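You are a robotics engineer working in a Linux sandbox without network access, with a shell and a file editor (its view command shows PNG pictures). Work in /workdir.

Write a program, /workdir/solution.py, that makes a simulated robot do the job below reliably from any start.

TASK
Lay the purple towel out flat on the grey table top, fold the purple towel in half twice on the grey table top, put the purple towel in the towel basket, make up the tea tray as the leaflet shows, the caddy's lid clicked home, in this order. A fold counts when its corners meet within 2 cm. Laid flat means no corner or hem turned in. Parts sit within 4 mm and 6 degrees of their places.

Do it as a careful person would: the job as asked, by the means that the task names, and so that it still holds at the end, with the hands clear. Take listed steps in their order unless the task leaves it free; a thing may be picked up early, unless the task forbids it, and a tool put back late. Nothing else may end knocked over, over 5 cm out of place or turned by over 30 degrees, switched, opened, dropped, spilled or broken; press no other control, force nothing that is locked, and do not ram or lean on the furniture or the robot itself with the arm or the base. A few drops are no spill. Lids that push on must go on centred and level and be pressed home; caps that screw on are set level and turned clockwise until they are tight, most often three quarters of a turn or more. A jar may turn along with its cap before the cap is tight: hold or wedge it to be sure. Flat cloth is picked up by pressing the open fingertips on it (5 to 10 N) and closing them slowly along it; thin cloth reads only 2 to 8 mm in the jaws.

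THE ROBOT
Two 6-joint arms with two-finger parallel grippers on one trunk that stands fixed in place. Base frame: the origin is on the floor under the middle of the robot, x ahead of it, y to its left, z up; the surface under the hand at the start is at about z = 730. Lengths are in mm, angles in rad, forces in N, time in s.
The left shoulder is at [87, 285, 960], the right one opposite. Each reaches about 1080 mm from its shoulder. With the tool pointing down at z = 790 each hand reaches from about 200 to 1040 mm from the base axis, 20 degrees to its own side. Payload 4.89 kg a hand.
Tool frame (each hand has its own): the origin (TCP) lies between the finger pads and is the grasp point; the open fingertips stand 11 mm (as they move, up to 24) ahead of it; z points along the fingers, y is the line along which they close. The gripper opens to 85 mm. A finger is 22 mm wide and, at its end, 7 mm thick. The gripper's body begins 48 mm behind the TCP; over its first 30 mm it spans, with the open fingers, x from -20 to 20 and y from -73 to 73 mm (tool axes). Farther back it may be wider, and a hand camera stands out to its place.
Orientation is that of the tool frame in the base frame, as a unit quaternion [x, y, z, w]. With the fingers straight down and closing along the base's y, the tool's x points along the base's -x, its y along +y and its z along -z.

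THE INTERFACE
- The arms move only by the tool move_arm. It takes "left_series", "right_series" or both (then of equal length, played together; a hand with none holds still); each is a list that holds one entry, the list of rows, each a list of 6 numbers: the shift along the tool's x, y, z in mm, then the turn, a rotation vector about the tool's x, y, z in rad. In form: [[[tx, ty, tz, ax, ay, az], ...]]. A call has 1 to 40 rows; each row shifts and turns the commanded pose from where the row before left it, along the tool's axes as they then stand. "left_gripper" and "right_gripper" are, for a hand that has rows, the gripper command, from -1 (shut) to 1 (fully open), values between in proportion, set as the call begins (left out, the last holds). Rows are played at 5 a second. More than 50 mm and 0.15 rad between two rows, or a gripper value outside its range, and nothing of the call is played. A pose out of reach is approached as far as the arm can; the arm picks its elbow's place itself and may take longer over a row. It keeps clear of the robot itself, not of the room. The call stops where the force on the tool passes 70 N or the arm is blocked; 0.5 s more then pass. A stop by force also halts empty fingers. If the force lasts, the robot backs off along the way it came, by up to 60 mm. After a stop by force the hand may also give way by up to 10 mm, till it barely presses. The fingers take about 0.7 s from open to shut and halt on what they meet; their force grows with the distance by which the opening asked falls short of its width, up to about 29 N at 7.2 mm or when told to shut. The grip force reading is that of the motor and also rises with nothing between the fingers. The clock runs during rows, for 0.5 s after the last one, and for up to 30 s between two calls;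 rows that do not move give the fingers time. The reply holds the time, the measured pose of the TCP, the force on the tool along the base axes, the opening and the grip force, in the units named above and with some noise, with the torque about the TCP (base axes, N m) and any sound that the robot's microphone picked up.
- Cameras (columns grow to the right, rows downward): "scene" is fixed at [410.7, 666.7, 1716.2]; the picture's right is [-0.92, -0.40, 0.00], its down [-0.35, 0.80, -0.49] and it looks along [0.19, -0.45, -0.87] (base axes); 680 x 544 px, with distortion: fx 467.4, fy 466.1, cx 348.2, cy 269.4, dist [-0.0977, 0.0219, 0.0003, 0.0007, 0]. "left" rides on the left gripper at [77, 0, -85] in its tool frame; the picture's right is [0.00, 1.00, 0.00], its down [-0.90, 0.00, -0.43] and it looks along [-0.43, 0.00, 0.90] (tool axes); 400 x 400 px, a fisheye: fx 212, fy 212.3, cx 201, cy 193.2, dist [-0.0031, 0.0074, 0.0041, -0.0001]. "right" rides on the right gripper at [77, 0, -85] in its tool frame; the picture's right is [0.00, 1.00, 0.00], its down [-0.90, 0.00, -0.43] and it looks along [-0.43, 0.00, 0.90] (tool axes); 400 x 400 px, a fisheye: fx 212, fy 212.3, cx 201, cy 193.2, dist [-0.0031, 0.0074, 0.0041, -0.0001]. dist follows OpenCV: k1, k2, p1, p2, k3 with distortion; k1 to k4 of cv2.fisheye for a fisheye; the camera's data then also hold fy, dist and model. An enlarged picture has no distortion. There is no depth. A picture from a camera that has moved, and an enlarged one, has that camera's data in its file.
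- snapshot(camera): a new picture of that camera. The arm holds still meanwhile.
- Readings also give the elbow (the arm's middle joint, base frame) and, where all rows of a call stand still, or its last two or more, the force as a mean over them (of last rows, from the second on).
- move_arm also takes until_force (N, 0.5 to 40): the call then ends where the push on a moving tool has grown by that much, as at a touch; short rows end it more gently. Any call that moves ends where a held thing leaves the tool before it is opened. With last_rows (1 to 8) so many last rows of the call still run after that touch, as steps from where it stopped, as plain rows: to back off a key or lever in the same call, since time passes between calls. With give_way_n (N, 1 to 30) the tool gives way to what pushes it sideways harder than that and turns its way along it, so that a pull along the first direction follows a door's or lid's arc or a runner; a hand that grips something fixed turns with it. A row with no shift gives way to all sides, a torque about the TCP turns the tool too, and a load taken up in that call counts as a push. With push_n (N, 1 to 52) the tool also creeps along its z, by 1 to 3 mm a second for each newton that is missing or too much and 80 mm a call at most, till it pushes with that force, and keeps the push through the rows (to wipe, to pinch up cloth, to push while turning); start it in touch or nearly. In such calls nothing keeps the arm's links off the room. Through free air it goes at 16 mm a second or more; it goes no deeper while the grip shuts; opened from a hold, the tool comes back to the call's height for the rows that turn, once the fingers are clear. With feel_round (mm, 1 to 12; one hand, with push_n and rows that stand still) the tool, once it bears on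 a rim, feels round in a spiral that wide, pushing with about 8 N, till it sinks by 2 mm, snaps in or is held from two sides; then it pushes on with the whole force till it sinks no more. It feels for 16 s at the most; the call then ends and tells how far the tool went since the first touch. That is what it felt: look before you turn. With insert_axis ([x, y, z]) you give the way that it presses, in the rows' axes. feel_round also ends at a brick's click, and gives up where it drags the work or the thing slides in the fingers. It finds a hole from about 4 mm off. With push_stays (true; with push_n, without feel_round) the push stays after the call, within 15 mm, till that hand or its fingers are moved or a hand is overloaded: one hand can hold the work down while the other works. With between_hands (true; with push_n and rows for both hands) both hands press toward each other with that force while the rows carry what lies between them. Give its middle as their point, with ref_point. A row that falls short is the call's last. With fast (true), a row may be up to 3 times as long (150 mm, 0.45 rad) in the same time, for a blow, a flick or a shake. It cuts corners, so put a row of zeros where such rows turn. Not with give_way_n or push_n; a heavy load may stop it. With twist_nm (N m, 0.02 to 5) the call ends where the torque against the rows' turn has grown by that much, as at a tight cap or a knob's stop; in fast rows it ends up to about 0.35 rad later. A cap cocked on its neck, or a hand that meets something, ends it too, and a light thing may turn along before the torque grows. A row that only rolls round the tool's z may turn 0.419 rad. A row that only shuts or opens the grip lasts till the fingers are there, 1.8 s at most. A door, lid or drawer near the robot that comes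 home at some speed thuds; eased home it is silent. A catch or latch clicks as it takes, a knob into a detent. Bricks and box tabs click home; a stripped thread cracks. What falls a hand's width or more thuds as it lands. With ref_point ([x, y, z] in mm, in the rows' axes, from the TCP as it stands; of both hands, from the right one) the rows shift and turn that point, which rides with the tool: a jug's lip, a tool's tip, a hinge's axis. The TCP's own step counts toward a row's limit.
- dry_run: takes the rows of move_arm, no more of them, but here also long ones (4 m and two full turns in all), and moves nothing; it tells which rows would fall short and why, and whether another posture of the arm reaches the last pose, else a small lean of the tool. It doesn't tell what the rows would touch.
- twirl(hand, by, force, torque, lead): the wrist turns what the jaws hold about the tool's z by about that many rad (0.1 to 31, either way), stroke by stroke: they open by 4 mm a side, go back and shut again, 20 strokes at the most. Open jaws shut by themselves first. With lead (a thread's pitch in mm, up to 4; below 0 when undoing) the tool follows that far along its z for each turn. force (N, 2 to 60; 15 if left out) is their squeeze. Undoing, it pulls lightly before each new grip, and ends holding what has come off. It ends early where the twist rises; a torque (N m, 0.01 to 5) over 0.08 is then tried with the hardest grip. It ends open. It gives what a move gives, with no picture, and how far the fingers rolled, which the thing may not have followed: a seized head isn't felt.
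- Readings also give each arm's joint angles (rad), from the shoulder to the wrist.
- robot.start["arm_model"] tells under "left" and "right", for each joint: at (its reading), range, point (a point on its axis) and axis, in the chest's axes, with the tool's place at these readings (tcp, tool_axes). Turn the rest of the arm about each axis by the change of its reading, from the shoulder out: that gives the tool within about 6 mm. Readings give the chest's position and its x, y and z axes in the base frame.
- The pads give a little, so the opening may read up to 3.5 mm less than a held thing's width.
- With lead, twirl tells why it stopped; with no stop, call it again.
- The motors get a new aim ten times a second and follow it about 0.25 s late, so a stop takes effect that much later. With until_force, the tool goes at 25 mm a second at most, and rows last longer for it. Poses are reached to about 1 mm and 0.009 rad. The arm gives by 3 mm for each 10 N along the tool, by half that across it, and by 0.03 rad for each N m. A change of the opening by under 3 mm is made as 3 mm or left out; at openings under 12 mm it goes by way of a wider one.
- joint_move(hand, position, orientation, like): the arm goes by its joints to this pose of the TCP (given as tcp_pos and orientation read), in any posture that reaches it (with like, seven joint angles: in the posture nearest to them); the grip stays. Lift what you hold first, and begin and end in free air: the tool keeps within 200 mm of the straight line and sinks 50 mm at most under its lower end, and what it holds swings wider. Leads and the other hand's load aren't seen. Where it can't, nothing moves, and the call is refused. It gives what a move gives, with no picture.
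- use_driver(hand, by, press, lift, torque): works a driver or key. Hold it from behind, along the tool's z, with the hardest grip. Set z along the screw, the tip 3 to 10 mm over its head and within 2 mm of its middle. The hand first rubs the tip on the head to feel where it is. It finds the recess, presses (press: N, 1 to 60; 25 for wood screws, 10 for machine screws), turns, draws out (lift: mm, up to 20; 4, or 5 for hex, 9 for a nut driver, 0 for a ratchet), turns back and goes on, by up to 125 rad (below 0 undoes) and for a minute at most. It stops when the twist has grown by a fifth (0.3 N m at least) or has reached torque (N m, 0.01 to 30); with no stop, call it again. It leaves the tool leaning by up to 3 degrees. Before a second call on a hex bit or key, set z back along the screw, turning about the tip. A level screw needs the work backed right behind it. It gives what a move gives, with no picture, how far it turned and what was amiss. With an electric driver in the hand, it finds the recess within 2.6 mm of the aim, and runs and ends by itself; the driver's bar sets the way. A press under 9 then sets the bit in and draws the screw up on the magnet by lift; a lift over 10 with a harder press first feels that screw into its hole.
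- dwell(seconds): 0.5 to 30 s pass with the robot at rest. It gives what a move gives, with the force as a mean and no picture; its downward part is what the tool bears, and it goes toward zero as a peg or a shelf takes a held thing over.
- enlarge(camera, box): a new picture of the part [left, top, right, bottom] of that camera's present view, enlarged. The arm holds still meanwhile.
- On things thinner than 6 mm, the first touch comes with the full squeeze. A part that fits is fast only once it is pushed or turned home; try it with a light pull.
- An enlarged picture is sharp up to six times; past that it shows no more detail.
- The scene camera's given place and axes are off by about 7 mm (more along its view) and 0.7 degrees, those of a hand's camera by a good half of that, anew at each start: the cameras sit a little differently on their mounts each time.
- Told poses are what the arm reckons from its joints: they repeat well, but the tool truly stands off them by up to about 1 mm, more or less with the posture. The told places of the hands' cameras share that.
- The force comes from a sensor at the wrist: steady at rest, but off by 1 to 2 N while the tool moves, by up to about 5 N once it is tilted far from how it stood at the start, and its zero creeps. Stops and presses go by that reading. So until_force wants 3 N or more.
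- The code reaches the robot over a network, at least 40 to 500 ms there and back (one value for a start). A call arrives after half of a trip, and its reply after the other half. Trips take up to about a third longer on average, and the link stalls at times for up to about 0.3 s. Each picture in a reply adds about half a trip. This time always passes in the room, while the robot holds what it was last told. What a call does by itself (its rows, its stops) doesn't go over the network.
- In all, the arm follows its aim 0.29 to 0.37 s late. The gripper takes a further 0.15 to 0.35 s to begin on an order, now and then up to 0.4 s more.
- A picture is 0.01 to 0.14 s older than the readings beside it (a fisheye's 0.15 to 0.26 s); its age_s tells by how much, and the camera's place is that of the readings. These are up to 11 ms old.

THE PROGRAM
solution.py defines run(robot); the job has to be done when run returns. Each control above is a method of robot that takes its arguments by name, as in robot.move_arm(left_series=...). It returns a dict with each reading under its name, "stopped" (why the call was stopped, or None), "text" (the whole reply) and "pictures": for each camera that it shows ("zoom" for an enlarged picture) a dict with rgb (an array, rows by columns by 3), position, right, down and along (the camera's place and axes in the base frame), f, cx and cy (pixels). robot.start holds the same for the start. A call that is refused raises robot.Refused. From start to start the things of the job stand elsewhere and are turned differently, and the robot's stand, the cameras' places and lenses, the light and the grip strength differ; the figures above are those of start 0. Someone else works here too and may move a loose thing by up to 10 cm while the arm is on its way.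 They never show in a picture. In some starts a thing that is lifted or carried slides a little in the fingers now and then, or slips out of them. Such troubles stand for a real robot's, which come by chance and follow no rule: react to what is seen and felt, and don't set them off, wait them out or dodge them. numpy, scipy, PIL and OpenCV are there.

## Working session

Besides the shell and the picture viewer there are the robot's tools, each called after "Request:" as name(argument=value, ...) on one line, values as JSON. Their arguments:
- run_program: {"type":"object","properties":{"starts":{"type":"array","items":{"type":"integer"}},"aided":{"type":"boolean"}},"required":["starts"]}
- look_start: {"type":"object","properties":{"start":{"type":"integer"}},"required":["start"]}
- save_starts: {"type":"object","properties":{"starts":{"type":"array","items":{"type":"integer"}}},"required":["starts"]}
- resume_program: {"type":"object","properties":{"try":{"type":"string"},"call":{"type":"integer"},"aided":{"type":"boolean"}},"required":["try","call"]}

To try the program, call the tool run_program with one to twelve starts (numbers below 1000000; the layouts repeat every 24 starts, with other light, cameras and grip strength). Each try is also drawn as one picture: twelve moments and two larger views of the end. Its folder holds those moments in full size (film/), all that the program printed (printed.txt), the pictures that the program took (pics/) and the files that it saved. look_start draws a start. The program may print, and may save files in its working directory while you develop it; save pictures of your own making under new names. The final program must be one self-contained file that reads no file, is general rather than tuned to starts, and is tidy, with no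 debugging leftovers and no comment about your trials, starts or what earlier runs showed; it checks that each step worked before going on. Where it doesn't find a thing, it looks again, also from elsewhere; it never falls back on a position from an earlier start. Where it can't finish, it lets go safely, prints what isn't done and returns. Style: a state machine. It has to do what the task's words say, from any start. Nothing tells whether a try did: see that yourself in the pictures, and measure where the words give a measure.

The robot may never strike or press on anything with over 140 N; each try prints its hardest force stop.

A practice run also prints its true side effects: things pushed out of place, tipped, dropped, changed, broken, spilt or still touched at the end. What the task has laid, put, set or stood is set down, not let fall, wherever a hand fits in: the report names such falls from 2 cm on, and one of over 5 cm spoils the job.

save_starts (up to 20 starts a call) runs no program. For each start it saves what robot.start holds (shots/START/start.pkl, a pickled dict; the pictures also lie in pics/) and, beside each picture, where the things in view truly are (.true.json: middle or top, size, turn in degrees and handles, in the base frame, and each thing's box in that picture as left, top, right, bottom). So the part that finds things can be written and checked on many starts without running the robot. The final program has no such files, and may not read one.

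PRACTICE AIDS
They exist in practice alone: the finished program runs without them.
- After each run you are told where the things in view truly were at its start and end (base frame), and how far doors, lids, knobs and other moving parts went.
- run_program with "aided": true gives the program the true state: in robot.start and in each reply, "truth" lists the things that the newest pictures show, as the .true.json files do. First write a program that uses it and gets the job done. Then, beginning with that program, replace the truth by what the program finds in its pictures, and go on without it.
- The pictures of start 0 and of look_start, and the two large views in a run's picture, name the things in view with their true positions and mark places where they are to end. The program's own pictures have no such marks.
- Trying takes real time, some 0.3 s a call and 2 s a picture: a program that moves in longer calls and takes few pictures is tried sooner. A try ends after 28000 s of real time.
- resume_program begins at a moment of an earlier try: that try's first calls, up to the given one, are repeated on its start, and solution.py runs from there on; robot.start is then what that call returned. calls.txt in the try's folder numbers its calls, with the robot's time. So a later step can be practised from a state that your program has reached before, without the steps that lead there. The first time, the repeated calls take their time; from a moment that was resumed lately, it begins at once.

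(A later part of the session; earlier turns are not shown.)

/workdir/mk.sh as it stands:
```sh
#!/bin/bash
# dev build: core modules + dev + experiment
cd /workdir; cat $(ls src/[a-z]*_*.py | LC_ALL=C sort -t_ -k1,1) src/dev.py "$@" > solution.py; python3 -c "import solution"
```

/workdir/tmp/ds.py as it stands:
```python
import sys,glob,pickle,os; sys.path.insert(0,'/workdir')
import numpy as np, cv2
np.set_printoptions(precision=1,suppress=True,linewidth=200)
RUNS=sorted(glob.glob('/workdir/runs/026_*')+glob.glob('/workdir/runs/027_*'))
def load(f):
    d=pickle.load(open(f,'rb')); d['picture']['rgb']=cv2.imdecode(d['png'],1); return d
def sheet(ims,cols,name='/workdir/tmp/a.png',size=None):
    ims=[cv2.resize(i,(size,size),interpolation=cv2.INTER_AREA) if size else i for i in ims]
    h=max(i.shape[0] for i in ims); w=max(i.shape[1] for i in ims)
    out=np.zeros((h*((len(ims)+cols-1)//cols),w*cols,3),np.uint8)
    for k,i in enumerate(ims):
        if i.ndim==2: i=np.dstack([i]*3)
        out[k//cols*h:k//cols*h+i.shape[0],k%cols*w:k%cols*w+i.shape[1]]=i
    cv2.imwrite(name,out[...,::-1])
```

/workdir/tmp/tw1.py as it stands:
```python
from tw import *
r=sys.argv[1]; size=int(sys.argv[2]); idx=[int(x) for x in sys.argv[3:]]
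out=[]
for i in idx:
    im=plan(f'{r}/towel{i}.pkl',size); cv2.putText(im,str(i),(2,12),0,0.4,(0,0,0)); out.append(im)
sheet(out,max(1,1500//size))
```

View /workdir/tmp/a.png

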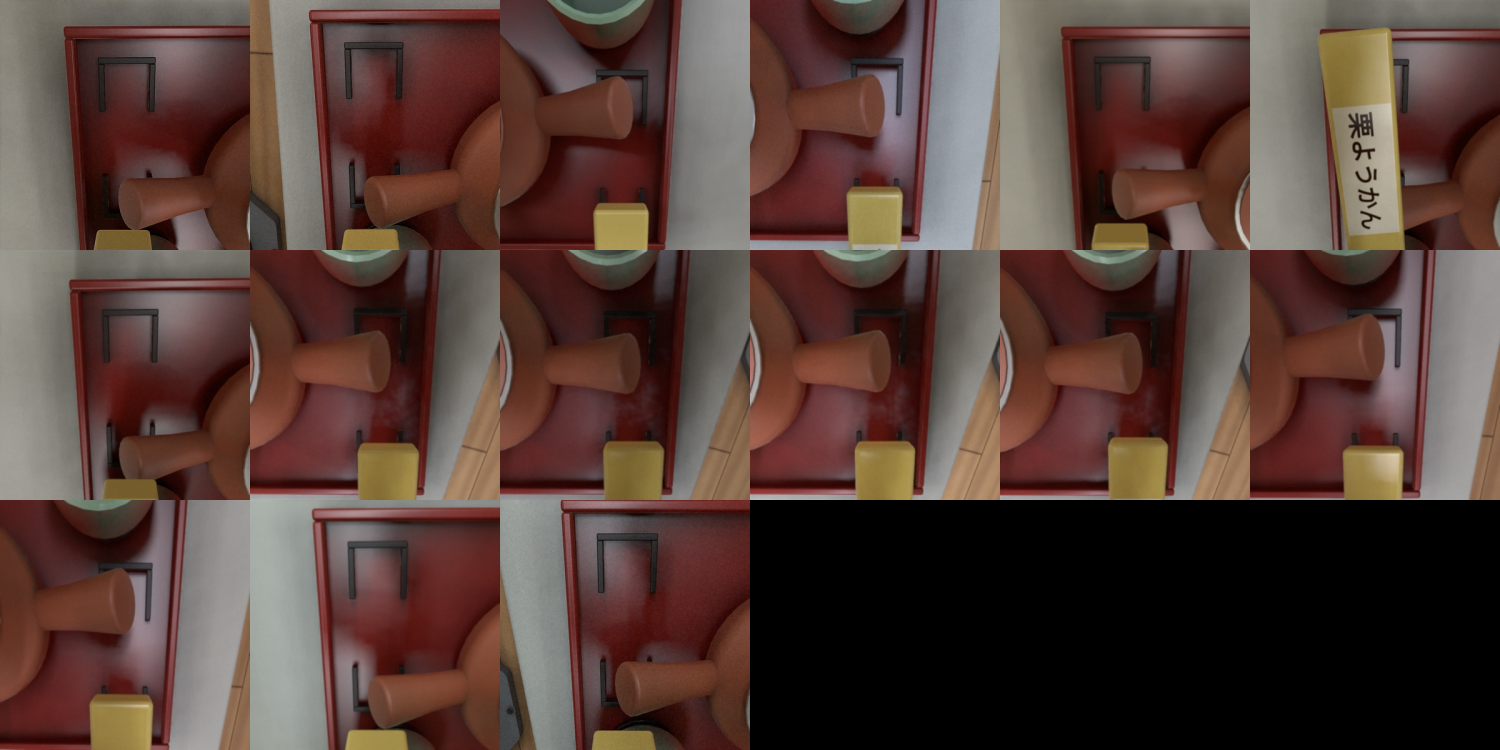

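```bash
cd /workdir; cat tmp/ed.py; cat tmp/fs.py; cd tmp; python3 fs.py '066_*'; python3 fs.py '065_*'
```

```text
def sub(f,a,b):
    f='/workdir/src/'+f; s=open(f).read(); assert s.count(a)==1,(f,a,s.count(a)); open(f,'w').write(s.replace(a,b))
def between(f,a,b,new):
    f='/workdir/src/'+f; s=open(f).read(); assert s.count(a)==1,(f,a,s.count(a)); i=s.index(a); j=s.index(b,i); open(f,'w').write(s[:i]+new+s[j:])
"""corner statistics per stage, in the pad's frame"""
import re,glob,sys,numpy as np
np.set_printoptions(precision=0,suppress=True,linewidth=200)
def turned(p,a): c,s=np.cos(np.radians(a)),np.sin(np.radians(a)); return p@np.array([[c,s],[-s,c]])
def ang(v): return np.degrees(np.arctan2(v[1],v[0]))
rows={}
for d in sorted(sum((glob.glob('/workdir/runs/'+p) for p in sys.argv[1:]),[])):
    L=open(d+'/log.txt').read().split('\n'); state=None; order=None; sil=None
    for l in L:
        if l.startswith('==='): state=l.split()[1]
        m=re.match(r'  \* tidy\? \d (\[\[.*?\]\])',l)
        if m: sil=np.array(eval(m[1]))
        m=re.match(r'TOWEL folds (\d) (\w+) spread \d+ (\[\[.*?\]\])',l)
        if not m: continue
        k=np.array(eval(m[3]),float); f=int(m[1])
        if f==0:
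            if m[2]=='ok':
                order=[np.argmax(k[:,:2]@v) for v in ((-1,1),(-1,-1),(1,-1),(1,1))]; k0=k[order]; rot=ang(k0[0]-k0[1])-90
                print(d[-11:],'flat rot %.0f'%rot,'sides',np.linalg.norm(k0-np.roll(k0,-1,0),axis=1))
            continue
        if order is None: continue
        k=k[order]
        if f==1:
            r=[turned(k[3,:2]-k[0,:2],-rot),turned(k[2,:2]-k[1,:2],-rot)]
            print('     ',state,m[2],'FL-NL',r[0],'FR-NR',r[1],'max %.0f'%max(map(np.linalg.norm,r))); rows.setdefault(state,[]).append(np.ravel(r))
        else:
            if sil is not None:
                c=min(sil,key=lambda p:np.linalg.norm(p-k[:,:2].mean(0))); a=ang(sil.mean(0)-c)+45
            r=turned(k[[3,2,1],:2]-k[0,:2],-a); sp=max(np.linalg.norm(p[:2]-q[:2]) for p in k for q in k)
            print('     ',state,m[2],'FL',r[0],'FR',r[1],'NR',r[2],'spread %.0f'%sp,'z',k[[0,3,2,1],2]-730); rows.setdefault(state,[]).append(np.ravel(r))
for s,r in rows.items(): print(s,len(r),'mean',np.mean(r,0),'sd',np.std(r,0))
66_start194 flat rot -6 sides [318. 316. 302. 308.]
      fold_first ok FL-NL [12. 13.] FR-NR [-13.  18.] max 22
      fold_second ok FL [11. 16.] FR [2. 8.] NR [6. 2.] spread 19 z [ 3.  9. 13. 31.]
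      turn_pad ok FL [12. 16.] FR [3. 8.] NR [5. 1.] spread 20 z [ 3.  8. 13. 30.]
      stow ok FL [ 3. 20.] FR [-6. 16.] NR [-7. 13.] spread 20 z [ 7.  8. 14. 28.]
66_start195 flat rot -2 sides [317. 313. 304. 311.]
      fold_first ok FL-NL [9. 0.] FR-NR [-1.  7.] max 9
      fold_second ok FL [4. 6.] FR [ 2. 15.] NR [3. 0.] spread 15 z [ 3. 10. 21. 32.]
      turn_pad ok FL [4. 7.] FR [ 2. 15.] NR [3. 1.] spread 16 z [ 3.  8. 12. 31.]
      stow ok FL [-3. 13.] FR [-3. 21.] NR [-10.  10.] spread 21 z [ 7.  7. 11. 31.]
66_start196 flat rot -3 sides [318. 312. 300. 310.]
      fold_first ok FL-NL [11.  9.] FR-NR [-7. 17.] max 18
66_start198 flat rot -1 sides [316. 309. 310. 315.]
      fold_first ok FL-NL [5. 4.] FR-NR [-7. 10.] max 12
      fold_second ok FL [2. 5.] FR [ 0. 20.] NR [4. 4.] spread 20 z [ 3. 10. 13. 33.]
      turn_pad ok FL [1. 5.] FR [ 0. 20.] NR [3. 4.] spread 20 z [ 3.  9. 12. 32.]
      stow ok FL [-3. 10.] FR [-5. 23.] NR [-8. 12.] spread 24 z [ 7.  9. 12. 30.]
66_start199 flat rot -1 sides [316. 313. 305. 310.]
      fold_first ok FL-NL [4. 5.] FR-NR [-4. 11.] max 12
      fold_second ok FL [1. 7.] FR [-3. 10.] NR [ 3. -8.] spread 18 z [ 3.  9. 15. 33.]
66_start201 flat rot -4 sides [317. 312. 306. 311.]
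      fold_first ok FL-NL [3. 7.] FR-NR [-10.  13.] max 17
66_start204 flat rot -2 sides [317. 313. 305. 312.]
      fold_first ok FL-NL [4. 6.] FR-NR [-9. 10.] max 13
      fold_second ok FL [1. 7.] FR [ 1. 15.] NR [ 7. -0.] spread 16 z [ 3.  8. 12. 33.]
      turn_pad ok FL [2. 8.] FR [ 2. 15.] NR [ 8. -2.] spread 18 z [ 3.  8. 12. 32.]
      stow ok FL [-2. 11.] FR [-2. 20.] NR [-1. 10.] spread 20 z [ 7.  8. 13. 32.]
fold_first 7 mean [ 7.  7. -7. 12.] sd [3. 4. 4. 4.]
fold_second 5 mean [ 4.  8.  0. 14.  4. -0.] sd [4. 4. 2. 4. 2. 4.]
turn_pad 4 mean [ 5.  9.  2. 15.  5.  1.] sd [4. 4. 1. 4. 2. 2.]
stow 4 mean [-1. 13. -4. 20. -7. 11.] sd [3. 4. 1. 3. 4. 1.]
65_start172 flat rot 2 sides [317. 310. 297. 312.]
      fold_first ok FL-NL [13. 10.] FR-NR [-10.  13.] max 16
65_start175 flat rot 3 sides [317. 305. 310. 312.]
      fold_first ok FL-NL [9. 9.] FR-NR [-3. 12.] max 13
      fold_second ok FL [ 9. 10.] FR [-2.  2.] NR [ 3. -5.] spread 17 z [ 3.  8. 17. 31.]
65_start176 flat rot -2 sides [317. 308. 298. 312.]
65_start176 flat rot 2 sides [317. 316. 305. 311.]
      fold_first ok FL-NL [13.  7.] FR-NR [-1. 12.] max 15
      fold_second ok FL [10.  9.] FR [-1.  4.] NR [  1. -11.] spread 22 z [ 3.  9. 16. 33.]
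      turn_pad ok FL [10.  8.] FR [-1.  3.] NR [  0. -12.] spread 22 z [ 3.  9. 16. 32.]
      stow ok FL [ 8. 10.] FR [-1.  8.] NR [-5. -6.] spread 21 z [ 7.  7. 17. 31.]
65_start177 flat rot -2 sides [318. 309. 304. 313.]
      fold_first ok FL-NL [4. 6.] FR-NR [-9. 13.] max 15
65_start178 flat rot 0 sides [316. 308. 306. 311.]
      fold_first ok FL-NL [7. 6.] FR-NR [4. 9.] max 10
      fold_second ok FL [8. 8.] FR [-2.  2.] NR [-5. -8.] spread 21 z [ 3.  7. 17. 28.]
65_start179 flat rot -1 sides [316. 315. 310. 309.]
65_start179 flat rot 3 sides [317. 313. 304. 307.]
      fold_first ok FL-NL [9. 6.] FR-NR [-0. 11.] max 11
      fold_second ok FL [8. 5.] FR [-6.  2.] NR [-9. -7.] spread 21 z [ 3.  8. 10. 27.]
      turn_pad ok FL [9. 5.] FR [-5.  2.] NR [-8. -9.] spread 22 z [ 3.  8. 10. 27.]
      make_room ok FL [7. 7.] FR [-7.  3.] NR [-10.  -8.] spread 23 z [ 3.  8. 12. 27.]
      make_room ok FL [7. 7.] FR [-7.  3.] NR [-11.  -7.] spread 23 z [ 3.  8. 12. 27.]
      stow ok FL [ 4. 10.] FR [-10.   8.] NR [-19.  -4.] spread 27 z [ 7.  8. 15. 27.]
fold_first 6 mean [ 9.  7. -3. 12.] sd [3. 1. 5. 1.]
fold_second 4 mean [ 9.  8. -3.  2. -3. -8.] sd [1. 2. 2. 1. 5. 2.]
turn_pad 2 mean [ 10.   6.  -3.   3.  -4. -11.] sd [1. 1. 2. 0. 4. 2.]
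stow 2 mean [  6.  10.  -5.   8. -12.  -5.] sd [2. 0. 5. 0. 7. 1.]
make_room 2 mean [  7.   7.  -7.   3. -11.  -7.] sd [0. 0. 0. 0. 0. 0.]
```

```bash
cd /workdir; for s in 198 199 204 195; do echo "--- $s"; awk '/=== fold_second/{f=1} f{print} /TOWEL folds 2/{if(f) exit}' runs/066_start$s/log.txt | cut -c1-200; grep -B1 -m1 "TOWEL folds 1" runs/066_start$s/log.txt | cut -c1-200; done
```

```text
--- 198
=== fold_second call 180 real 489
   #181 447.6 l [370.2, 520.9, 1018.3, -0.1, -0.5, -0.1] F[1.2, 0.3, 1.2] w85.3 g0.1 j-42   
   #182 450.6 r [468.1, -141.0, 823.1, -3.7, -0.3, 8.8] F[1.3, 0.2, -0.3] w44.4 g0.1 j18   
   #183 452.1 r [468.2, -141.0, 757.4, -3.7, -0.3, 8.8] F[0.8, 0.4, 0.7] w44.4 g0.1 j18   
   #184 453.8 r [467.6, -140.7, 755.4, -3.7, -0.2, 8.6] F[-1.2, -0.4, 9.0] w44.8 g1.1 j18 {'push_n': 8}  
   #185 455.6 r [468.5, -135.7, 757.1, -3.5, -0.3, 12.5] F[-1.7, -4.5, 8.9] w29.3 g1.9 j17 {'push_n': 8}  
   #186 457.3 r [468.8, -132.7, 757.1, -3.6, -0.4, 19.6] F[0.5, -2.6, 5.8] w16.0 g0.9 j14 {'push_n': 8}  
   #187 459.0 r [468.9, -128.1, 756.4, -3.5, -0.3, 20.6] F[1.0, -1.8, 6.4] w7.1 g23.2 j14 {'push_n': 8}  
   #188 461.0 r [459.3, -117.9, 763.5, -3.5, 24.6, 0.4] F[-0.3, 0.2, 3.9] w6.9 g21.4 j29   
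   #189 465.9 l [578.8, -146.6, 823.2, -3.8, -0.6, 8.9] F[1.2, 0.6, 0.5] w44.0 g0.1 j36   
   #190 467.5 l [578.8, -146.9, 757.5, -3.8, -0.6, 8.9] F[0.5, 0.8, 0.2] w44.0 g0.0 j36   
   #191 469.2 l [578.7, -147.1, 755.6, -3.8, -0.4, 8.5] F[-1.1, -0.9, 8.6] w44.4 g1.2 j36 {'push_n': 8}  
   #192 471.0 l [579.0, -143.2, 757.4, -3.7, -0.2, 12.3] F[-1.0, -3.9, 8.3] w27.6 g2.4 j37 {'push_n': 8}  
   #193 472.7 l [579.5, -138.7, 757.3, -3.5, -0.3, 18.5] F[1.3, 1.6, 9.7] w16.0 g1.4 j39 {'push_n': 8}  
   #194 474.5 l [579.3, -135.4, 756.8, -3.5, -0.4, 19.7] F[-0.6, -0.1, 8.2] w7.6 g15.3 j40 {'push_n': 8}  
   #195 478.2 l [598.6, 119.2, 780.1, -3.7, -0.0, 0.7] F[0.0, 0.5, 0.8] w7.1 g12.9 j13   
   #195 478.2 r [481.0, 127.8, 776.1, -3.6, 25.0, -0.0] F[1.2, -0.5, -0.3] w6.4 g20.4 j49   
   #196 480.1 l [598.6, 119.2, 780.1, -3.8, 0.1, 0.7] F[0.5, 0.4, 0.6] w30.0 g0.1 j13   
   #196 480.1 r [480.9, 127.5, 776.0, -3.6, 25.0, -0.0] F[0.9, -0.5, -1.2] w30.4 g0.1 j49   
   #197 481.9 l [598.8, 119.7, 829.9, -3.8, -0.2, 1.1] F[0.7, 0.4, -0.1] w30.0 g0.1 j13   
   #197 481.9 r [481.3, 128.2, 823.7, -3.6, 25.0, -0.0] F[0.5, -0.1, -3.0] w30.4 g0.0 j49   
   #198 483.8 l [599.2, 119.7, 899.7, -3.8, -0.2, 1.7] F[0.1, -0.4, -0.3] w30.0 g0.1 j14   
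   #198 483.8 r [480.4, -91.5, 832.2, -3.6, 25.1, 0.2] F[1.0, 0.4, -2.2] w30.4 g0.1 j31   
   #199 487.0 r [369.5, -378.3, 1019.0, 0.0, -0.1, 0.0] F[0.9, 0.0, -1.1] w30.4 g0.0 j-18   
   #200 489.5 l [606.6, 85.1, 1067.8, -0.0, -5.2, 0.7] F[0.6, 0.2, 0.2] w84.8 g0.0 j19   
   #201 enlarge {'camera': 'left', 'box': [94, 12, 304, 222]}
  * tidy? 2 [[465.0, 182.0], [451.0, 17.0], [612.0, 9.0], [621.0, 169.0]] [165.4 161.2 160.4 156.5] [-1.4 -2.  -4.  -3.2] 1.0 0.22
TOWEL folds 2 ok spread 20 [[464, 160, 733], [468, 164, 763], [466, 180, 743], [466, 165, 740]] 0.27 763.0
  * tidy? 1 [[465.0, 173.0], [444.0, -150.0], [601.0, -159.0], [619.0, 162.0]] [323.6 157.9 321.5 154.3] [-0.4 -5.7 -1.2 -2.4] 1.0 0.19
TOWEL folds 1 ok spread 322 [[463, 165, 733], [453, -153, 733], [446, -143, 745], [468, 169, 750]] 0.52 750.0
--- 199
=== fold_second call 176 real 401
   #177 390.6 r [582.9, -182.0, 823.1, -2.2, -0.7, 9.0] F[0.5, -1.0, -0.3] w44.1 g0.1 j9   
   #178 391.9 r [582.2, -182.2, 757.5, -2.1, -0.5, 9.1] F[0.8, -0.1, 1.0] w44.1 g0.0 j9   
   #179 393.3 r [582.1, -182.0, 755.6, -2.1, -0.3, 8.9] F[-1.1, -0.9, 7.7] w44.7 g1.5 j9 {'push_n': 8}  
   #180 394.8 r [582.7, -176.9, 757.7, -2.0, -0.3, 12.7] F[0.2, -3.8, 5.9] w29.3 g1.4 j8 {'push_n': 8}  
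   #181 396.8 r [583.1, -173.8, 757.3, -2.1, -0.2, 19.7] F[0.8, -4.1, 7.4] w16.5 g1.1 j6 {'push_n': 8}  
   #182 398.2 r [583.0, -169.5, 756.1, -2.2, -0.6, 20.9] F[1.4, -2.8, 5.4] w7.2 g22.1 j6 {'push_n': 8}  
   #183 399.9 r [573.1, -159.0, 763.1, -2.1, 24.8, 0.2] F[-1.5, -0.6, 4.9] w6.7 g20.4 j17   
   #184 404.8 l [694.0, -185.1, 822.5, -2.2, -0.2, 8.8] F[0.1, -0.5, 0.1] w44.4 g0.0 j35   
   #185 406.0 l [694.1, -185.7, 757.1, -2.2, -0.2, 8.8] F[0.2, 0.1, 0.5] w44.4 g0.2 j35   
   #186 407.5 l [693.8, -185.4, 755.0, -2.2, -0.0, 8.3] F[-2.1, -1.1, 8.1] w45.2 g1.1 j35 {'push_n': 8}  
   #187 408.9 l [694.2, -181.0, 756.9, -2.4, -0.0, 12.1] F[-0.5, -4.5, 8.8] w29.6 g1.9 j36 {'push_n': 8}  
   #188 410.4 l [694.7, -175.4, 756.5, -2.5, -0.1, 14.9] F[0.6, -2.2, 7.4] w15.1 g0.7 j36 {'push_n': 8}  
   #189 412.4 l [694.5, -170.9, 756.7, -2.7, -0.3, 16.0] F[-0.8, -1.5, 8.1] w7.2 g18.2 j36 {'push_n': 8}  
   #190 415.7 l [704.2, 80.7, 776.0, -2.1, -0.0, 0.2] F[0.3, 0.1, 0.6] w6.4 g16.3 j15   
   #190 415.7 r [587.6, 89.1, 775.8, -2.1, 25.0, -0.2] F[0.2, -0.4, 1.7] w6.4 g20.0 j38   
   #191 417.5 l [704.3, 80.4, 775.8, -2.1, 0.2, -0.2] F[0.3, -0.1, 0.0] w30.4 g0.0 j15   
   #191 417.5 r [588.0, 88.8, 774.8, -2.1, 25.0, -0.2] F[0.0, -0.6, 1.0] w30.4 g0.0 j38   
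   #192 418.8 l [703.9, 80.4, 825.4, -2.1, 0.2, -0.2] F[-0.1, -0.3, -0.2] w30.4 g0.1 j15   
   #192 418.8 r [586.1, 90.1, 823.1, -2.0, 25.2, -0.6] F[-0.3, -0.4, 0.5] w30.4 g0.1 j38   
   #193 420.6 l [704.0, 80.0, 895.4, -2.1, 0.2, -0.2] F[0.3, 0.2, -0.2] w30.4 g0.1 j15   
   #193 420.6 r [585.4, -128.8, 831.9, -1.9, 25.4, -0.7] F[0.1, 0.0, 0.5] w30.4 g0.1 j20   
   #194 423.7 r [368.8, -377.9, 1019.1, -0.2, 0.3, 0.0] F[1.2, -0.4, -0.5] w30.4 g0.1 j-18   
   #195 426.9 l [714.2, 48.6, 1068.8, -0.1, -4.9, -0.1] F[0.0, 0.2, 0.0] w85.3 g0.1 j19   
   #196 enlarge {'camera': 'left', 'box': [95, 12, 305, 222]}
  * tidy? 2 [[569.0, 133.0], [560.0, -32.0], [718.0, -38.0], [725.0, 120.0]] [165.1 157.6 157.6 157.1] [-2.6 -1.2 -3.5 -5.3] 1.0 0.21
TOWEL folds 2 ok spread 18 [[570, 120, 733], [572, 112, 763], [568, 130, 745], [572, 127, 739]] 0.27 763.0
  * tidy? 1 [[571.0, 133.0], [558.0, -191.0], [717.0, -197.0], [725.0, 124.0]] [324.8 159.  320.4 153.8] [-0.7 -6.8 -2.3 -2.7] 1.0 0.18
TOWEL folds 1 ok spread 323 [[570, 125, 733], [563, -193, 733], [559, -182, 742], [574, 130, 750]] 0.52 751.0
--- 204
=== fold_second call 148 real 395
   #149 397.0 r [507.0, -198.9, 825.8, -4.4, -0.2, 8.9] F[0.4, 0.4, 0.8] w44.1 g0.1 j11   
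   #150 398.6 r [508.0, -199.3, 759.2, -4.4, -0.2, 8.9] F[-0.1, 0.9, 1.2] w44.1 g0.0 j11   
   #151 400.4 r [507.5, -198.7, 755.5, -4.3, -0.1, 8.7] F[-1.5, 0.3, 7.5] w44.4 g0.5 j11 {'push_n': 8}  
   #152 402.9 r [507.9, -193.0, 756.7, -4.3, 0.1, 12.5] F[-0.8, -0.3, 7.0] w29.3 g0.1 j10 {'push_n': 8}  
   #153 404.7 r [508.7, -190.8, 757.2, -4.2, 0.1, 19.2] F[-2.4, -2.3, 8.4] w16.8 g0.5 j6 {'push_n': 8}  
   #154 406.5 r [509.4, -185.9, 755.9, -4.1, 0.1, 20.5] F[-0.2, -1.0, 6.2] w7.2 g19.2 j6 {'push_n': 8}  
   #155 408.5 r [498.3, -176.0, 763.6, -4.0, 24.8, 0.2] F[-0.6, -0.8, 7.4] w6.7 g18.2 j20   
   #156 413.7 l [618.2, -205.1, 821.2, -4.1, -0.4, 9.1] F[0.1, -0.3, 0.5] w44.4 g0.0 j37   
   #157 415.3 l [619.3, -204.7, 758.6, -4.1, 0.1, 9.3] F[-0.2, 0.0, 0.5] w44.4 g0.1 j37   
   #158 417.1 l [618.9, -203.8, 755.1, -4.1, 0.1, 8.8] F[-2.6, -1.3, 8.7] w44.7 g1.1 j37 {'push_n': 8}  
   #159 418.9 l [619.9, -199.9, 756.8, -4.2, 0.2, 12.4] F[0.1, -5.1, 7.8] w29.6 g1.8 j38 {'push_n': 8}  
   #160 420.7 l [620.1, -196.4, 756.7, -4.1, 0.1, 19.6] F[-1.2, -5.0, 7.3] w16.8 g1.7 j41 {'push_n': 8}  
   #161 422.4 l [620.4, -191.3, 755.9, -4.0, 0.1, 20.8] F[-0.8, -2.8, 5.6] w6.7 g20.4 j41 {'push_n': 8}  
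   #162 426.1 l [639.8, 59.8, 777.3, -4.4, -0.1, 0.2] F[0.5, 0.1, 0.5] w6.4 g19.1 j16   
   #162 426.1 r [522.4, 70.1, 776.1, -4.1, 24.7, -0.3] F[-1.1, -0.8, 3.2] w6.7 g17.5 j43   
   #163 428.2 l [639.7, 59.6, 777.4, -4.4, -0.0, 0.2] F[0.2, -0.3, 0.4] w30.4 g0.0 j16   
   #163 428.2 r [522.3, 69.9, 776.0, -4.0, 24.7, -0.2] F[-1.1, -1.1, 3.1] w29.6 g0.0 j43   
   #164 429.8 l [639.9, 60.6, 824.5, -4.4, -0.0, 0.2] F[0.2, 0.2, -0.3] w30.4 g0.1 j16   
   #164 429.8 r [522.1, 69.8, 824.4, -4.0, 24.7, -0.2] F[-0.8, -1.7, 2.7] w29.6 g0.1 j43   
   #165 432.0 l [640.4, 61.5, 891.6, -4.4, -0.0, 0.2] F[0.3, -0.2, -0.7] w30.4 g0.1 j16   
   #165 432.0 r [521.4, -149.1, 833.6, -4.0, 24.8, 0.1] F[-1.4, -1.1, 2.4] w29.6 g0.1 j23   
   #166 435.0 r [368.9, -378.3, 1019.9, -0.2, -0.1, 0.1] F[-0.4, 1.4, 0.3] w29.6 g0.0 j-18   
   #167 437.8 l [648.1, 29.9, 1065.7, -0.2, -5.0, 0.1] F[-0.2, 0.5, -0.1] w85.3 g0.0 j22   
   #168 enlarge {'camera': 'left', 'box': [94, 11, 304, 221]}
  * tidy? 2 [[506.0, 118.0], [489.0, -46.0], [648.0, -57.0], [660.0, 101.0]] [164.6 159.6 158.3 155.7] [-1.8 -0.7 -2.4 -2.9] 1.0 0.22
TOWEL folds 2 ok spread 16 [[503, 100, 733], [510, 99, 763], [506, 115, 742], [505, 107, 738]] 0.27 763.0
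  * tidy? 1 [[507.0, 116.0], [482.0, -208.0], [640.0, -217.0], [661.0, 102.0]] [324.8 158.4 320.3 154. ] [-1.4 -6.3 -0.9 -3.3] 1.0 0.18
TOWEL folds 1 ok spread 323 [[505, 106, 733], [493, -211, 733], [484, -201, 741], [509, 112, 748]] 0.52 749.0
--- 195
=== fold_second call 188 real 455
   #189 466.1 l [368.3, 518.9, 1019.6, -0.1, 0.1, -0.2] F[-0.6, -0.3, -0.3] w85.2 g0.0 j-43   
   #190 469.4 r [570.0, -89.5, 824.9, -3.1, 0.2, 8.8] F[-0.9, -0.2, -0.2] w44.4 g0.1 j20   
   #191 470.9 r [569.8, -89.9, 758.9, -3.1, 0.2, 8.8] F[-1.0, -0.5, 0.3] w44.4 g0.0 j20   
   #192 472.6 r [570.0, -89.6, 755.7, -3.1, 0.1, 8.7] F[-3.0, -1.0, 10.0] w44.8 g1.6 j20 {'push_n': 8}  
   #193 474.3 r [570.5, -85.5, 757.2, -3.1, 0.0, 12.3] F[-3.2, -4.3, 9.3] w29.6 g2.1 j19 {'push_n': 8}  
   #194 476.6 r [570.5, -81.3, 757.2, -3.1, 0.0, 19.4] F[-3.4, -4.4, 7.5] w16.4 g1.0 j17 {'push_n': 8}  
   #195 478.3 r [570.8, -77.3, 755.8, -2.9, 0.2, 20.6] F[-1.3, -2.8, 5.9] w6.8 g25.0 j17 {'push_n': 8}  
   #196 480.2 r [560.1, -66.4, 763.0, -3.9, 24.9, 0.3] F[0.0, -1.8, 4.0] w6.4 g23.6 j29   
   #197 484.9 l [679.0, -95.7, 825.7, -3.3, -0.0, 9.1] F[0.0, 0.2, -0.2] w44.0 g0.0 j30   
   #198 486.4 l [679.5, -95.5, 758.9, -3.3, -0.0, 9.1] F[0.0, 1.0, -0.7] w44.0 g0.0 j30   
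   #199 488.1 l [679.0, -95.7, 755.2, -3.4, -0.0, 8.5] F[-2.4, -0.3, 9.1] w44.8 g1.6 j29 {'push_n': 8}  
   #200 489.8 l [679.8, -91.6, 757.0, -3.1, 0.2, 12.2] F[-0.6, -4.7, 7.4] w29.6 g1.9 j31 {'push_n': 8}  
   #201 492.1 l [679.6, -88.8, 756.8, -3.1, 0.0, 19.4] F[-1.9, -2.7, 8.6] w14.8 g2.0 j33 {'push_n': 8}  
   #202 494.4 l [680.2, -83.4, 756.1, -3.1, 0.1, 20.4] F[-0.8, -0.9, 6.2] w7.2 g18.7 j33 {'push_n': 8}  
   #203 498.0 l [695.1, 169.3, 777.6, -3.6, -0.1, 0.2] F[0.2, 0.0, -0.1] w6.4 g17.1 j7   
   #203 498.0 r [579.5, 178.2, 775.7, -3.8, 25.0, -0.1] F[-0.7, 0.0, 1.6] w6.4 g23.4 j46   
   #204 500.2 l [695.4, 167.9, 777.9, -3.6, -0.0, 0.2] F[0.8, 0.5, -0.8] w30.4 g0.0 j7   
   #204 500.2 r [579.3, 178.2, 775.0, -3.8, 25.0, -0.1] F[-0.6, -0.2, 1.6] w30.4 g0.1 j46   
   #205 501.5 l [695.3, 170.6, 824.8, -3.6, -0.0, 0.2] F[-0.5, -0.4, -0.8] w30.4 g0.1 j7   
   #205 501.5 r [581.3, 178.9, 823.1, -3.8, 25.0, -0.1] F[-0.7, -0.3, 0.2] w30.4 g0.1 j46   
   #206 503.4 l [695.0, 170.7, 892.1, -3.6, -0.0, 0.2] F[-0.3, 0.1, -0.3] w30.4 g0.0 j7   
   #206 503.4 r [581.4, -39.8, 831.6, -4.0, 25.0, -0.3] F[-0.1, 0.0, 0.7] w30.4 g0.1 j31   
   #207 506.9 r [368.5, -377.0, 1019.6, -0.2, -0.3, -0.1] F[-0.4, 0.7, 0.0] w30.4 g0.0 j-17   
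   #208 509.6 l [703.6, 137.7, 1065.1, 0.0, -4.8, 0.0] F[-0.1, 0.0, -0.7] w84.8 g0.1 j12   
   #209 enlarge {'camera': 'left', 'box': [94, 10, 306, 222]}
  * tidy? 2 [[559.0, 223.0], [549.0, 62.0], [710.0, 59.0], [718.0, 221.0]] [161.1 161.5 162.1 158.2] [-0.4 -1.6 -5.4 -5.6] 0.99 0.25
TOWEL folds 2 ok spread 15 [[558, 209, 733], [561, 209, 762], [561, 224, 751], [562, 215, 740]] 0.27 762.0
  * tidy? 1 [[562.0, 224.0], [544.0, -99.0], [700.0, -108.0], [716.0, 211.0]] [322.8 156.1 319.5 154.7] [-4.9 -3.6 -1.7 -3.5] 1.0 0.2
TOWEL folds 1 ok spread 317 [[560, 216, 733], [546, -100, 733], [545, -93, 742], [569, 216, 759]] 0.52 759.0
```

```bash
cd /workdir; cat res.sh; nproc; free -g | head -2; ls -ld --time-style=full-iso runs/* | awk '{print $7,$9}' | cut -c1-8,19- | sort -k2 | awk '{print}' | sed -n '60,260p' | column -c 200
```

```text
#!/bin/bash
# res.sh RUN CALL exp.py : dev build with the saved state of that call embedded
cd /workdir; python3 - "$1" "$2" <<'PY' > tmp/state.py
import sys,pickle,base64
s=pickle.load(open('/workdir/shots/0/start.pkl','rb'))
print('SAVED=pickle.loads(__import__("base64").b64decode(%r))'%base64.b64encode(open(f'/workdir/runs/{sys.argv[1]}/state{sys.argv[2]}.pkl','rb').read()))
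print('MODEL=pickle.loads(__import__("base64").b64decode(%r))'%base64.b64encode(pickle.dumps(s['arm_model'])))
print('CALL0=',sys.argv[2])
PY
./mk.sh tmp/state.py "${@:3}"
2
               total        used        free      shared  buff/cache   available
Mem:               3           0           3           0           0           3bash: column: command not found
```

```bash
cd /workdir; for n in $(seq -w 044 066); do d=$(ls -d runs/${n}_* 2>/dev/null); echo -n "$n: "; for x in $d; do echo -n "$(basename $x | cut -c10-)@$(date -r $x/log.txt +%H:%M 2>/dev/null)/$(tail -1 $x/log.txt 2>/dev/null| cut -c6-9) "; done; echo; done; for s in 198 199 204 195 194 201 196; do grep "=== fold_first" runs/066_start$s/log.txt | head -1; done
```

```text
044: 49@14:19/240. 
045: 49@14:24/158. 
046: 49@14:29/160. 
047: 49@14:31/34.5 
048: 78@15:36/3178 81@15:43/3113 82@15:28/2697 83@15:43/3223 84@15:40/3452 85@15:37/2668 86@15:30/2871 87@15:38/2748 89@15:53/3638 90@15:45/3140 91@15:45/3735 92@15:33/3043 
049: 0@16:08/4 86 
050: 100@17:23/3768 103@17:20/3554 104@16:53/1969 112@16:27/359. 117@16:55/2043 119@17:20/3499 97@16:43/1365 98@17:23/3743 
051: 97@17:36/[ 57 
052: 
053: 97@17:42/76 3 
054: 92@18:08/127. 
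055: 92@18:12/42.0 
056: 92@18:13/16.3 
057: 92@18:17/121. 
058: 92@18:21/118. 
059: 
060: 120@18:46/1300 121@18:44/1198 122@18:40/923. 123@18:51/1596 124@18:52/1654 125@18:47/1363 127@18:44/1191 128@18:50/1504 136@18:44/1130 141@18:44/1150 142@18:47/1333 143@18:38/820. 
061: 127@19:06/410. 
062: 127@19:07/ 
063: 127@19:12/ 
064: 148@19:47/744. 151@19:44/563. 152@19:43/557. 153@19:43/519. 
065: 172@20:05/794. 175@20:04/712. 176@20:02/633. 177@20:03/684. 178@20:04/729. 179@20:04/752. 
066: 194@20:28/1014 195@20:27/1013 196@20:25/895. 198@20:26/917. 199@20:27/945. 201@20:25/851. 202@20:25/858. 204@20:25/903. 
=== fold_first call 166 real 441
=== fold_first call 162 real 361
=== fold_first call 134 real 348
=== fold_first call 174 real 409
=== fold_first call 118 real 291
=== fold_first call 130 real 319
=== fold_first call 148 real 342
```

```bash
cd /workdir/tmp; cat tw.py; python3 tw1.py ../runs/066_start202 300 1 2 3 4 5 6 7 8 9 10 11 12 13 2>&1 | tail -3; ls ../runs/066_start202/towel*
```

```text
from ds import *
from solution import *
def plan(f,size=300,half=200,z=740):
    d=load(f); v=View(d['picture']); v.position,v.axes=d['position'],d['axes']; o=d['outline']; c=(o.min(0)+o.max(0))/2
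    a=np.linspace(half,-half,size); P=at_height(np.stack(np.meshgrid(a,a,indexing='ij'),-1)+c,float(z))
    return np.clip(v.sample(v.rgb,P)*150/np.exp(d['grey'][1]),0,255).astype(np.uint8)
if __name__=='__main__':
    first,size=int(sys.argv[1]),int(sys.argv[2]); rs=sys.argv[3:]; out=[]; n=max(len(glob.glob(r+'/towel*.pkl')) for r in rs); idx=range(first,n+1)
    for r in rs:
        for i in idx:
            f=f'{r}/towel{i}.pkl'; im=plan(f,size) if os.path.exists(f) else np.zeros((size,size,3),np.uint8)
            cv2.putText(im,r.split('start')[-1]+':'+str(i),(2,12),0,0.4,(0,0,0)); out.append(im)
    per=max(1,1500//(size*len(idx))); sheet(out,len(idx)*min(per,len(rs)))
    d=pickle.load(open(f,'rb')); d['picture']['rgb']=cv2.imdecode(d['png'],1); return d
                  ~~~~^^^^^^^^
FileNotFoundError: [Errno 2] No such file or directory: '../runs/066_start202/towel12.pkl'
../runs/066_start202/towel1.pkl
../runs/066_start202/towel10.pkl
../runs/066_start202/towel11.pkl
../runs/066_start202/towel2.pkl
../runs/066_start202/towel3.pkl
../runs/066_start202/towel4.pkl
../runs/066_start202/towel5.pkl
../runs/066_start202/towel6.pkl
../runs/066_start202/towel7.pkl
../runs/066_start202/towel8.pkl
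../runs/066_start202/towel9.pkl
```

View /workdir/tmp/a.png

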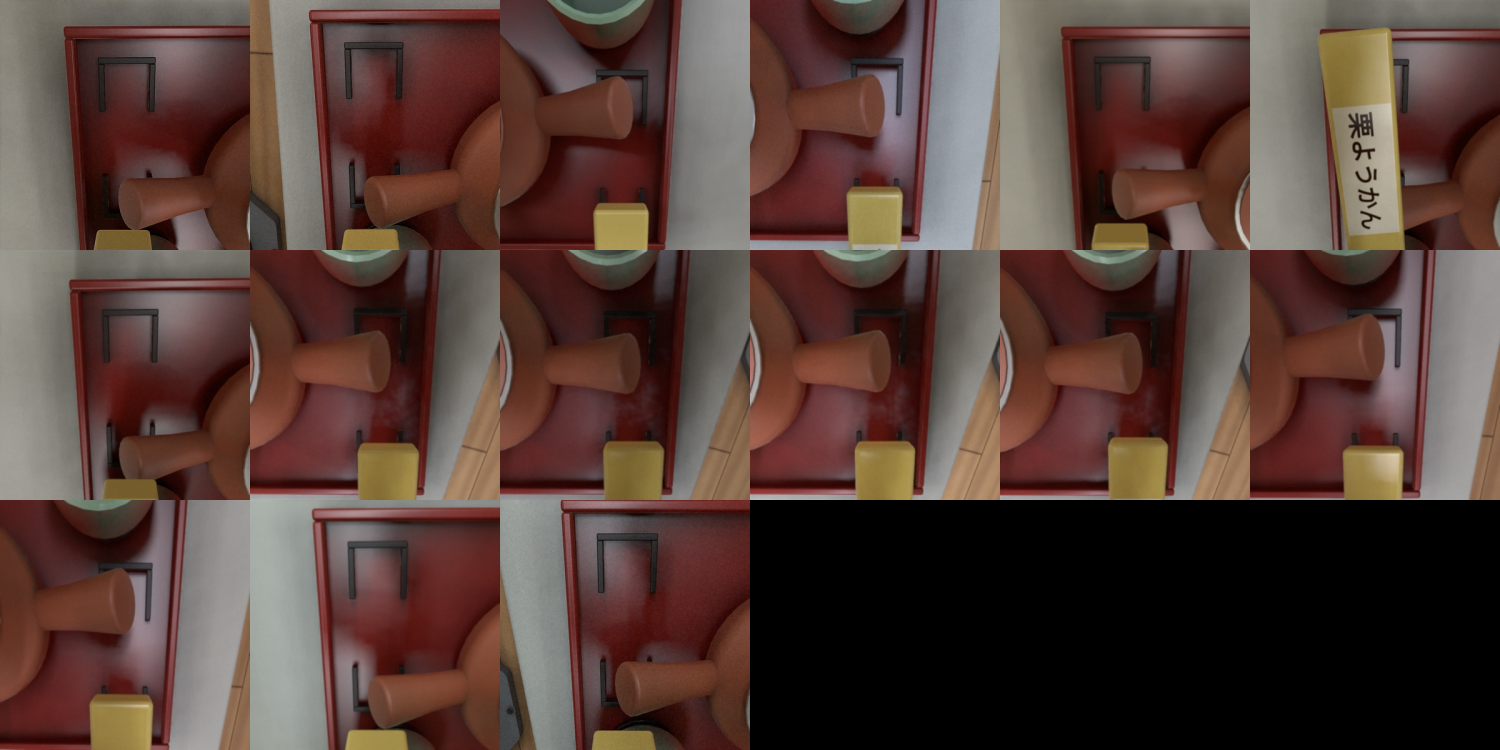

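```bash
cd /workdir/tmp; python3 tw1.py ../runs/066_start202 370 2 3 4 5 6 7 8 9 10 11; grep -v "^   #" ../runs/066_start202/log.txt | grep -n "===\|TOWEL\|pinch" | cut -c1-150 | head -50;  grep -A22 -m1 "=== spread" ../runs/066_start202/log.txt | cut -c1-200
```

```text
1:=== survey call 0 real 0
5:=== make_room call 48 real 159
19:TOWEL folds 0 BAD spread 274 [[597, 112, 735], [659, 17, 733], [686, -35, 733], [796, 216, 739]] 0.34 791.0
20:=== spread call 111 real 257
21:  * pinched [(4.3, 39.1), (3.2, 10.8)]
23:=== recover call 122 real 317
24:=== survey call 127 real 325
28:=== make_room call 149 real 368
31:TOWEL folds 0 BAD spread 331 [[469, 150, 616], [531, -81, 573], [675, -109, 738], [691, 199, 736]] 0.52 761.0
32:=== spread call 153 real 380
33:  * pinched [(4.0, 38.7)]
34:TOWEL folds 0 BAD spread 389 [[492, 64, 668], [600, -83, 733], [874, -8, 743], [605, 68, 733]] 0.44 767.0
35:=== spread call 171 real 448
36:  * pinched [(7.6, 36.0), (6.8, 18.2)]
37:TOWEL folds 0 BAD spread 432 [[685, -207, 737], [875, -120, 733], [875, 181, 748], [738, -61, 733]] 0.47 759.0
38:=== spread call 189 real 531
39:  * pinched [(3.6, 38.9)]
40:TOWEL folds 0 BAD spread 401 [[487, -33, 663], [624, 6, 752], [883, 32, 756], [592, 9, 754]] 0.38 759.0
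41:=== spread call 205 real 604
42:  * pinched [(3.2, 39.1)]
43:TOWEL folds 0 BAD spread 420 [[478, -48, 679], [613, 45, 749], [889, 37, 752], [590, 9, 756]] 0.4 763.0
44:=== spread call 221 real 665
45:  * pinched [(6.5, 22.7)]
46:TOWEL folds 0 BAD spread 427 [[488, -65, 731], [650, 157, 733], [895, 64, 751], [614, -1, 756]] 0.48 770.0
47:=== spread call 237 real 731
48:  * pinched [(3.6, 38.4)]
49:TOWEL folds 0 BAD spread 413 [[481, -28, 671], [613, 153, 733], [890, 28, 744], [592, -10, 756]] 0.45 762.0
50:=== spread call 253 real 791
51:  * pinched [(4.9, 39.5)]
52:TOWEL folds 0 BAD spread 403 [[486, -32, 669], [605, 148, 733], [884, 34, 743], [587, -9, 755]] 0.45 763.0
54:=== return_tray call 269 real 856
=== spread call 111 real 257
   #112 282.4 l [788.8, 191.7, 827.1, -22.8, -0.2, -0.5] F[0.8, 0.1, -0.6] w46.4 g0.0 j-16   
   #112 282.4 r [697.8, -8.4, 824.3, -25.7, -0.0, -0.4] F[0.0, -0.3, 0.4] w46.4 g0.0 j48   
   #113 284.0 l [788.4, 191.6, 773.1, -22.8, -0.2, -0.5] F[0.5, -0.3, -0.9] w46.4 g0.1 j-16   
   #113 284.0 r [698.2, -8.9, 770.2, -25.7, -0.0, -0.4] F[-0.2, 0.0, 0.3] w46.4 g0.0 j48   
   #114 286.6 l [789.0, 191.2, 753.9, -23.0, -0.2, -0.6] F[-1.8, 0.6, 9.3] w46.8 g1.4 j-16 {'push_n': 7}  
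   #114 286.6 r [698.7, -9.0, 758.9, -25.7, 0.0, 0.0] F[-0.6, -0.8, 5.2] w46.4 g0.4 j48 {'push_n': 7}  
   #115 289.6 l [789.0, 190.5, 756.2, -22.7, -0.0, -0.5] F[-0.2, -2.0, 8.2] w24.8 g2.2 j-16 {'push_n': 7}  
   #115 289.6 r [698.6, -8.6, 760.0, -25.8, 0.0, 0.4] F[0.7, 1.4, 7.2] w23.2 g1.7 j48 {'push_n': 7}  
   #116 292.0 l [789.0, 190.3, 756.7, -22.7, -0.0, -0.4] F[0.2, -2.4, 6.8] w11.5 g1.2 j-16 {'push_n': 7}  
   #116 292.0 r [698.9, -8.2, 760.5, -25.7, 0.1, 0.2] F[0.0, 1.4, 6.2] w11.2 g2.5 j48 {'push_n': 7}  
   #117 298.4 l [789.1, 190.5, 756.7, -22.8, 0.0, -0.1] F[1.0, 0.4, 6.7] w4.3 g38.9 j-15 {'push_n': 7}  
   #117 298.4 r [699.2, -8.0, 760.2, -25.7, 0.0, -0.1] F[-0.4, 1.1, 6.9] w3.2 g12.3 j48 {'push_n': 7}  
   #118 300.4 l [788.9, 191.5, 792.4, -22.8, -0.2, -0.2] F[0.9, 0.0, -0.9] w4.3 g39.1 j-16   
   #118 300.4 r [698.4, -9.4, 796.0, -25.7, 0.1, -0.4] F[-0.3, 0.4, -0.7] w3.2 g10.8 j48   
  * pinched [(4.3, 39.1), (3.2, 10.8)]
   #119 304.1 l [703.1, 201.5, 1120.1, -0.2, 0.1, 0.0] F[0.5, 0.0, -1.6] w4.3 g38.5 j7   
   #119 304.1 r [702.9, -20.1, 1119.9, -0.3, -0.1, 0.2] F[-0.2, 0.1, -0.9] w2.0 g7.1 j22   
   #120 305.7 l [703.1, 215.1, 1119.6, 0.0, 0.2, -0.1] F[0.5, -0.6, -1.3] w4.3 g38.7 j6 {'until_force': 5}  
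   #120 305.7 r [702.7, -33.3, 1119.3, -0.3, -0.1, 0.2] F[-0.4, 0.9, -0.9] w2.0 g6.9 j21 {'until_force': 5}  
   #121 309.3 l [499.4, 151.8, 949.4, 0.0, 0.2, 0.0] F[1.4, -0.3, -1.2] w4.3 g38.7 j16   
   #121 309.3 r [499.9, -94.7, 948.9, -0.3, -0.0, 0.3] F[-0.2, 0.1, -0.1] w2.0 g7.6 j23   
   #122 312.3 l [677.9, 151.4, 814.8, -16.2, 0.1, -0.1] F[0.9, 0.2, -1.7] w4.3 g38.7 j-4  stopped in row 10 (right hand): the held thing left the tool; the commanded pose is now th 
```

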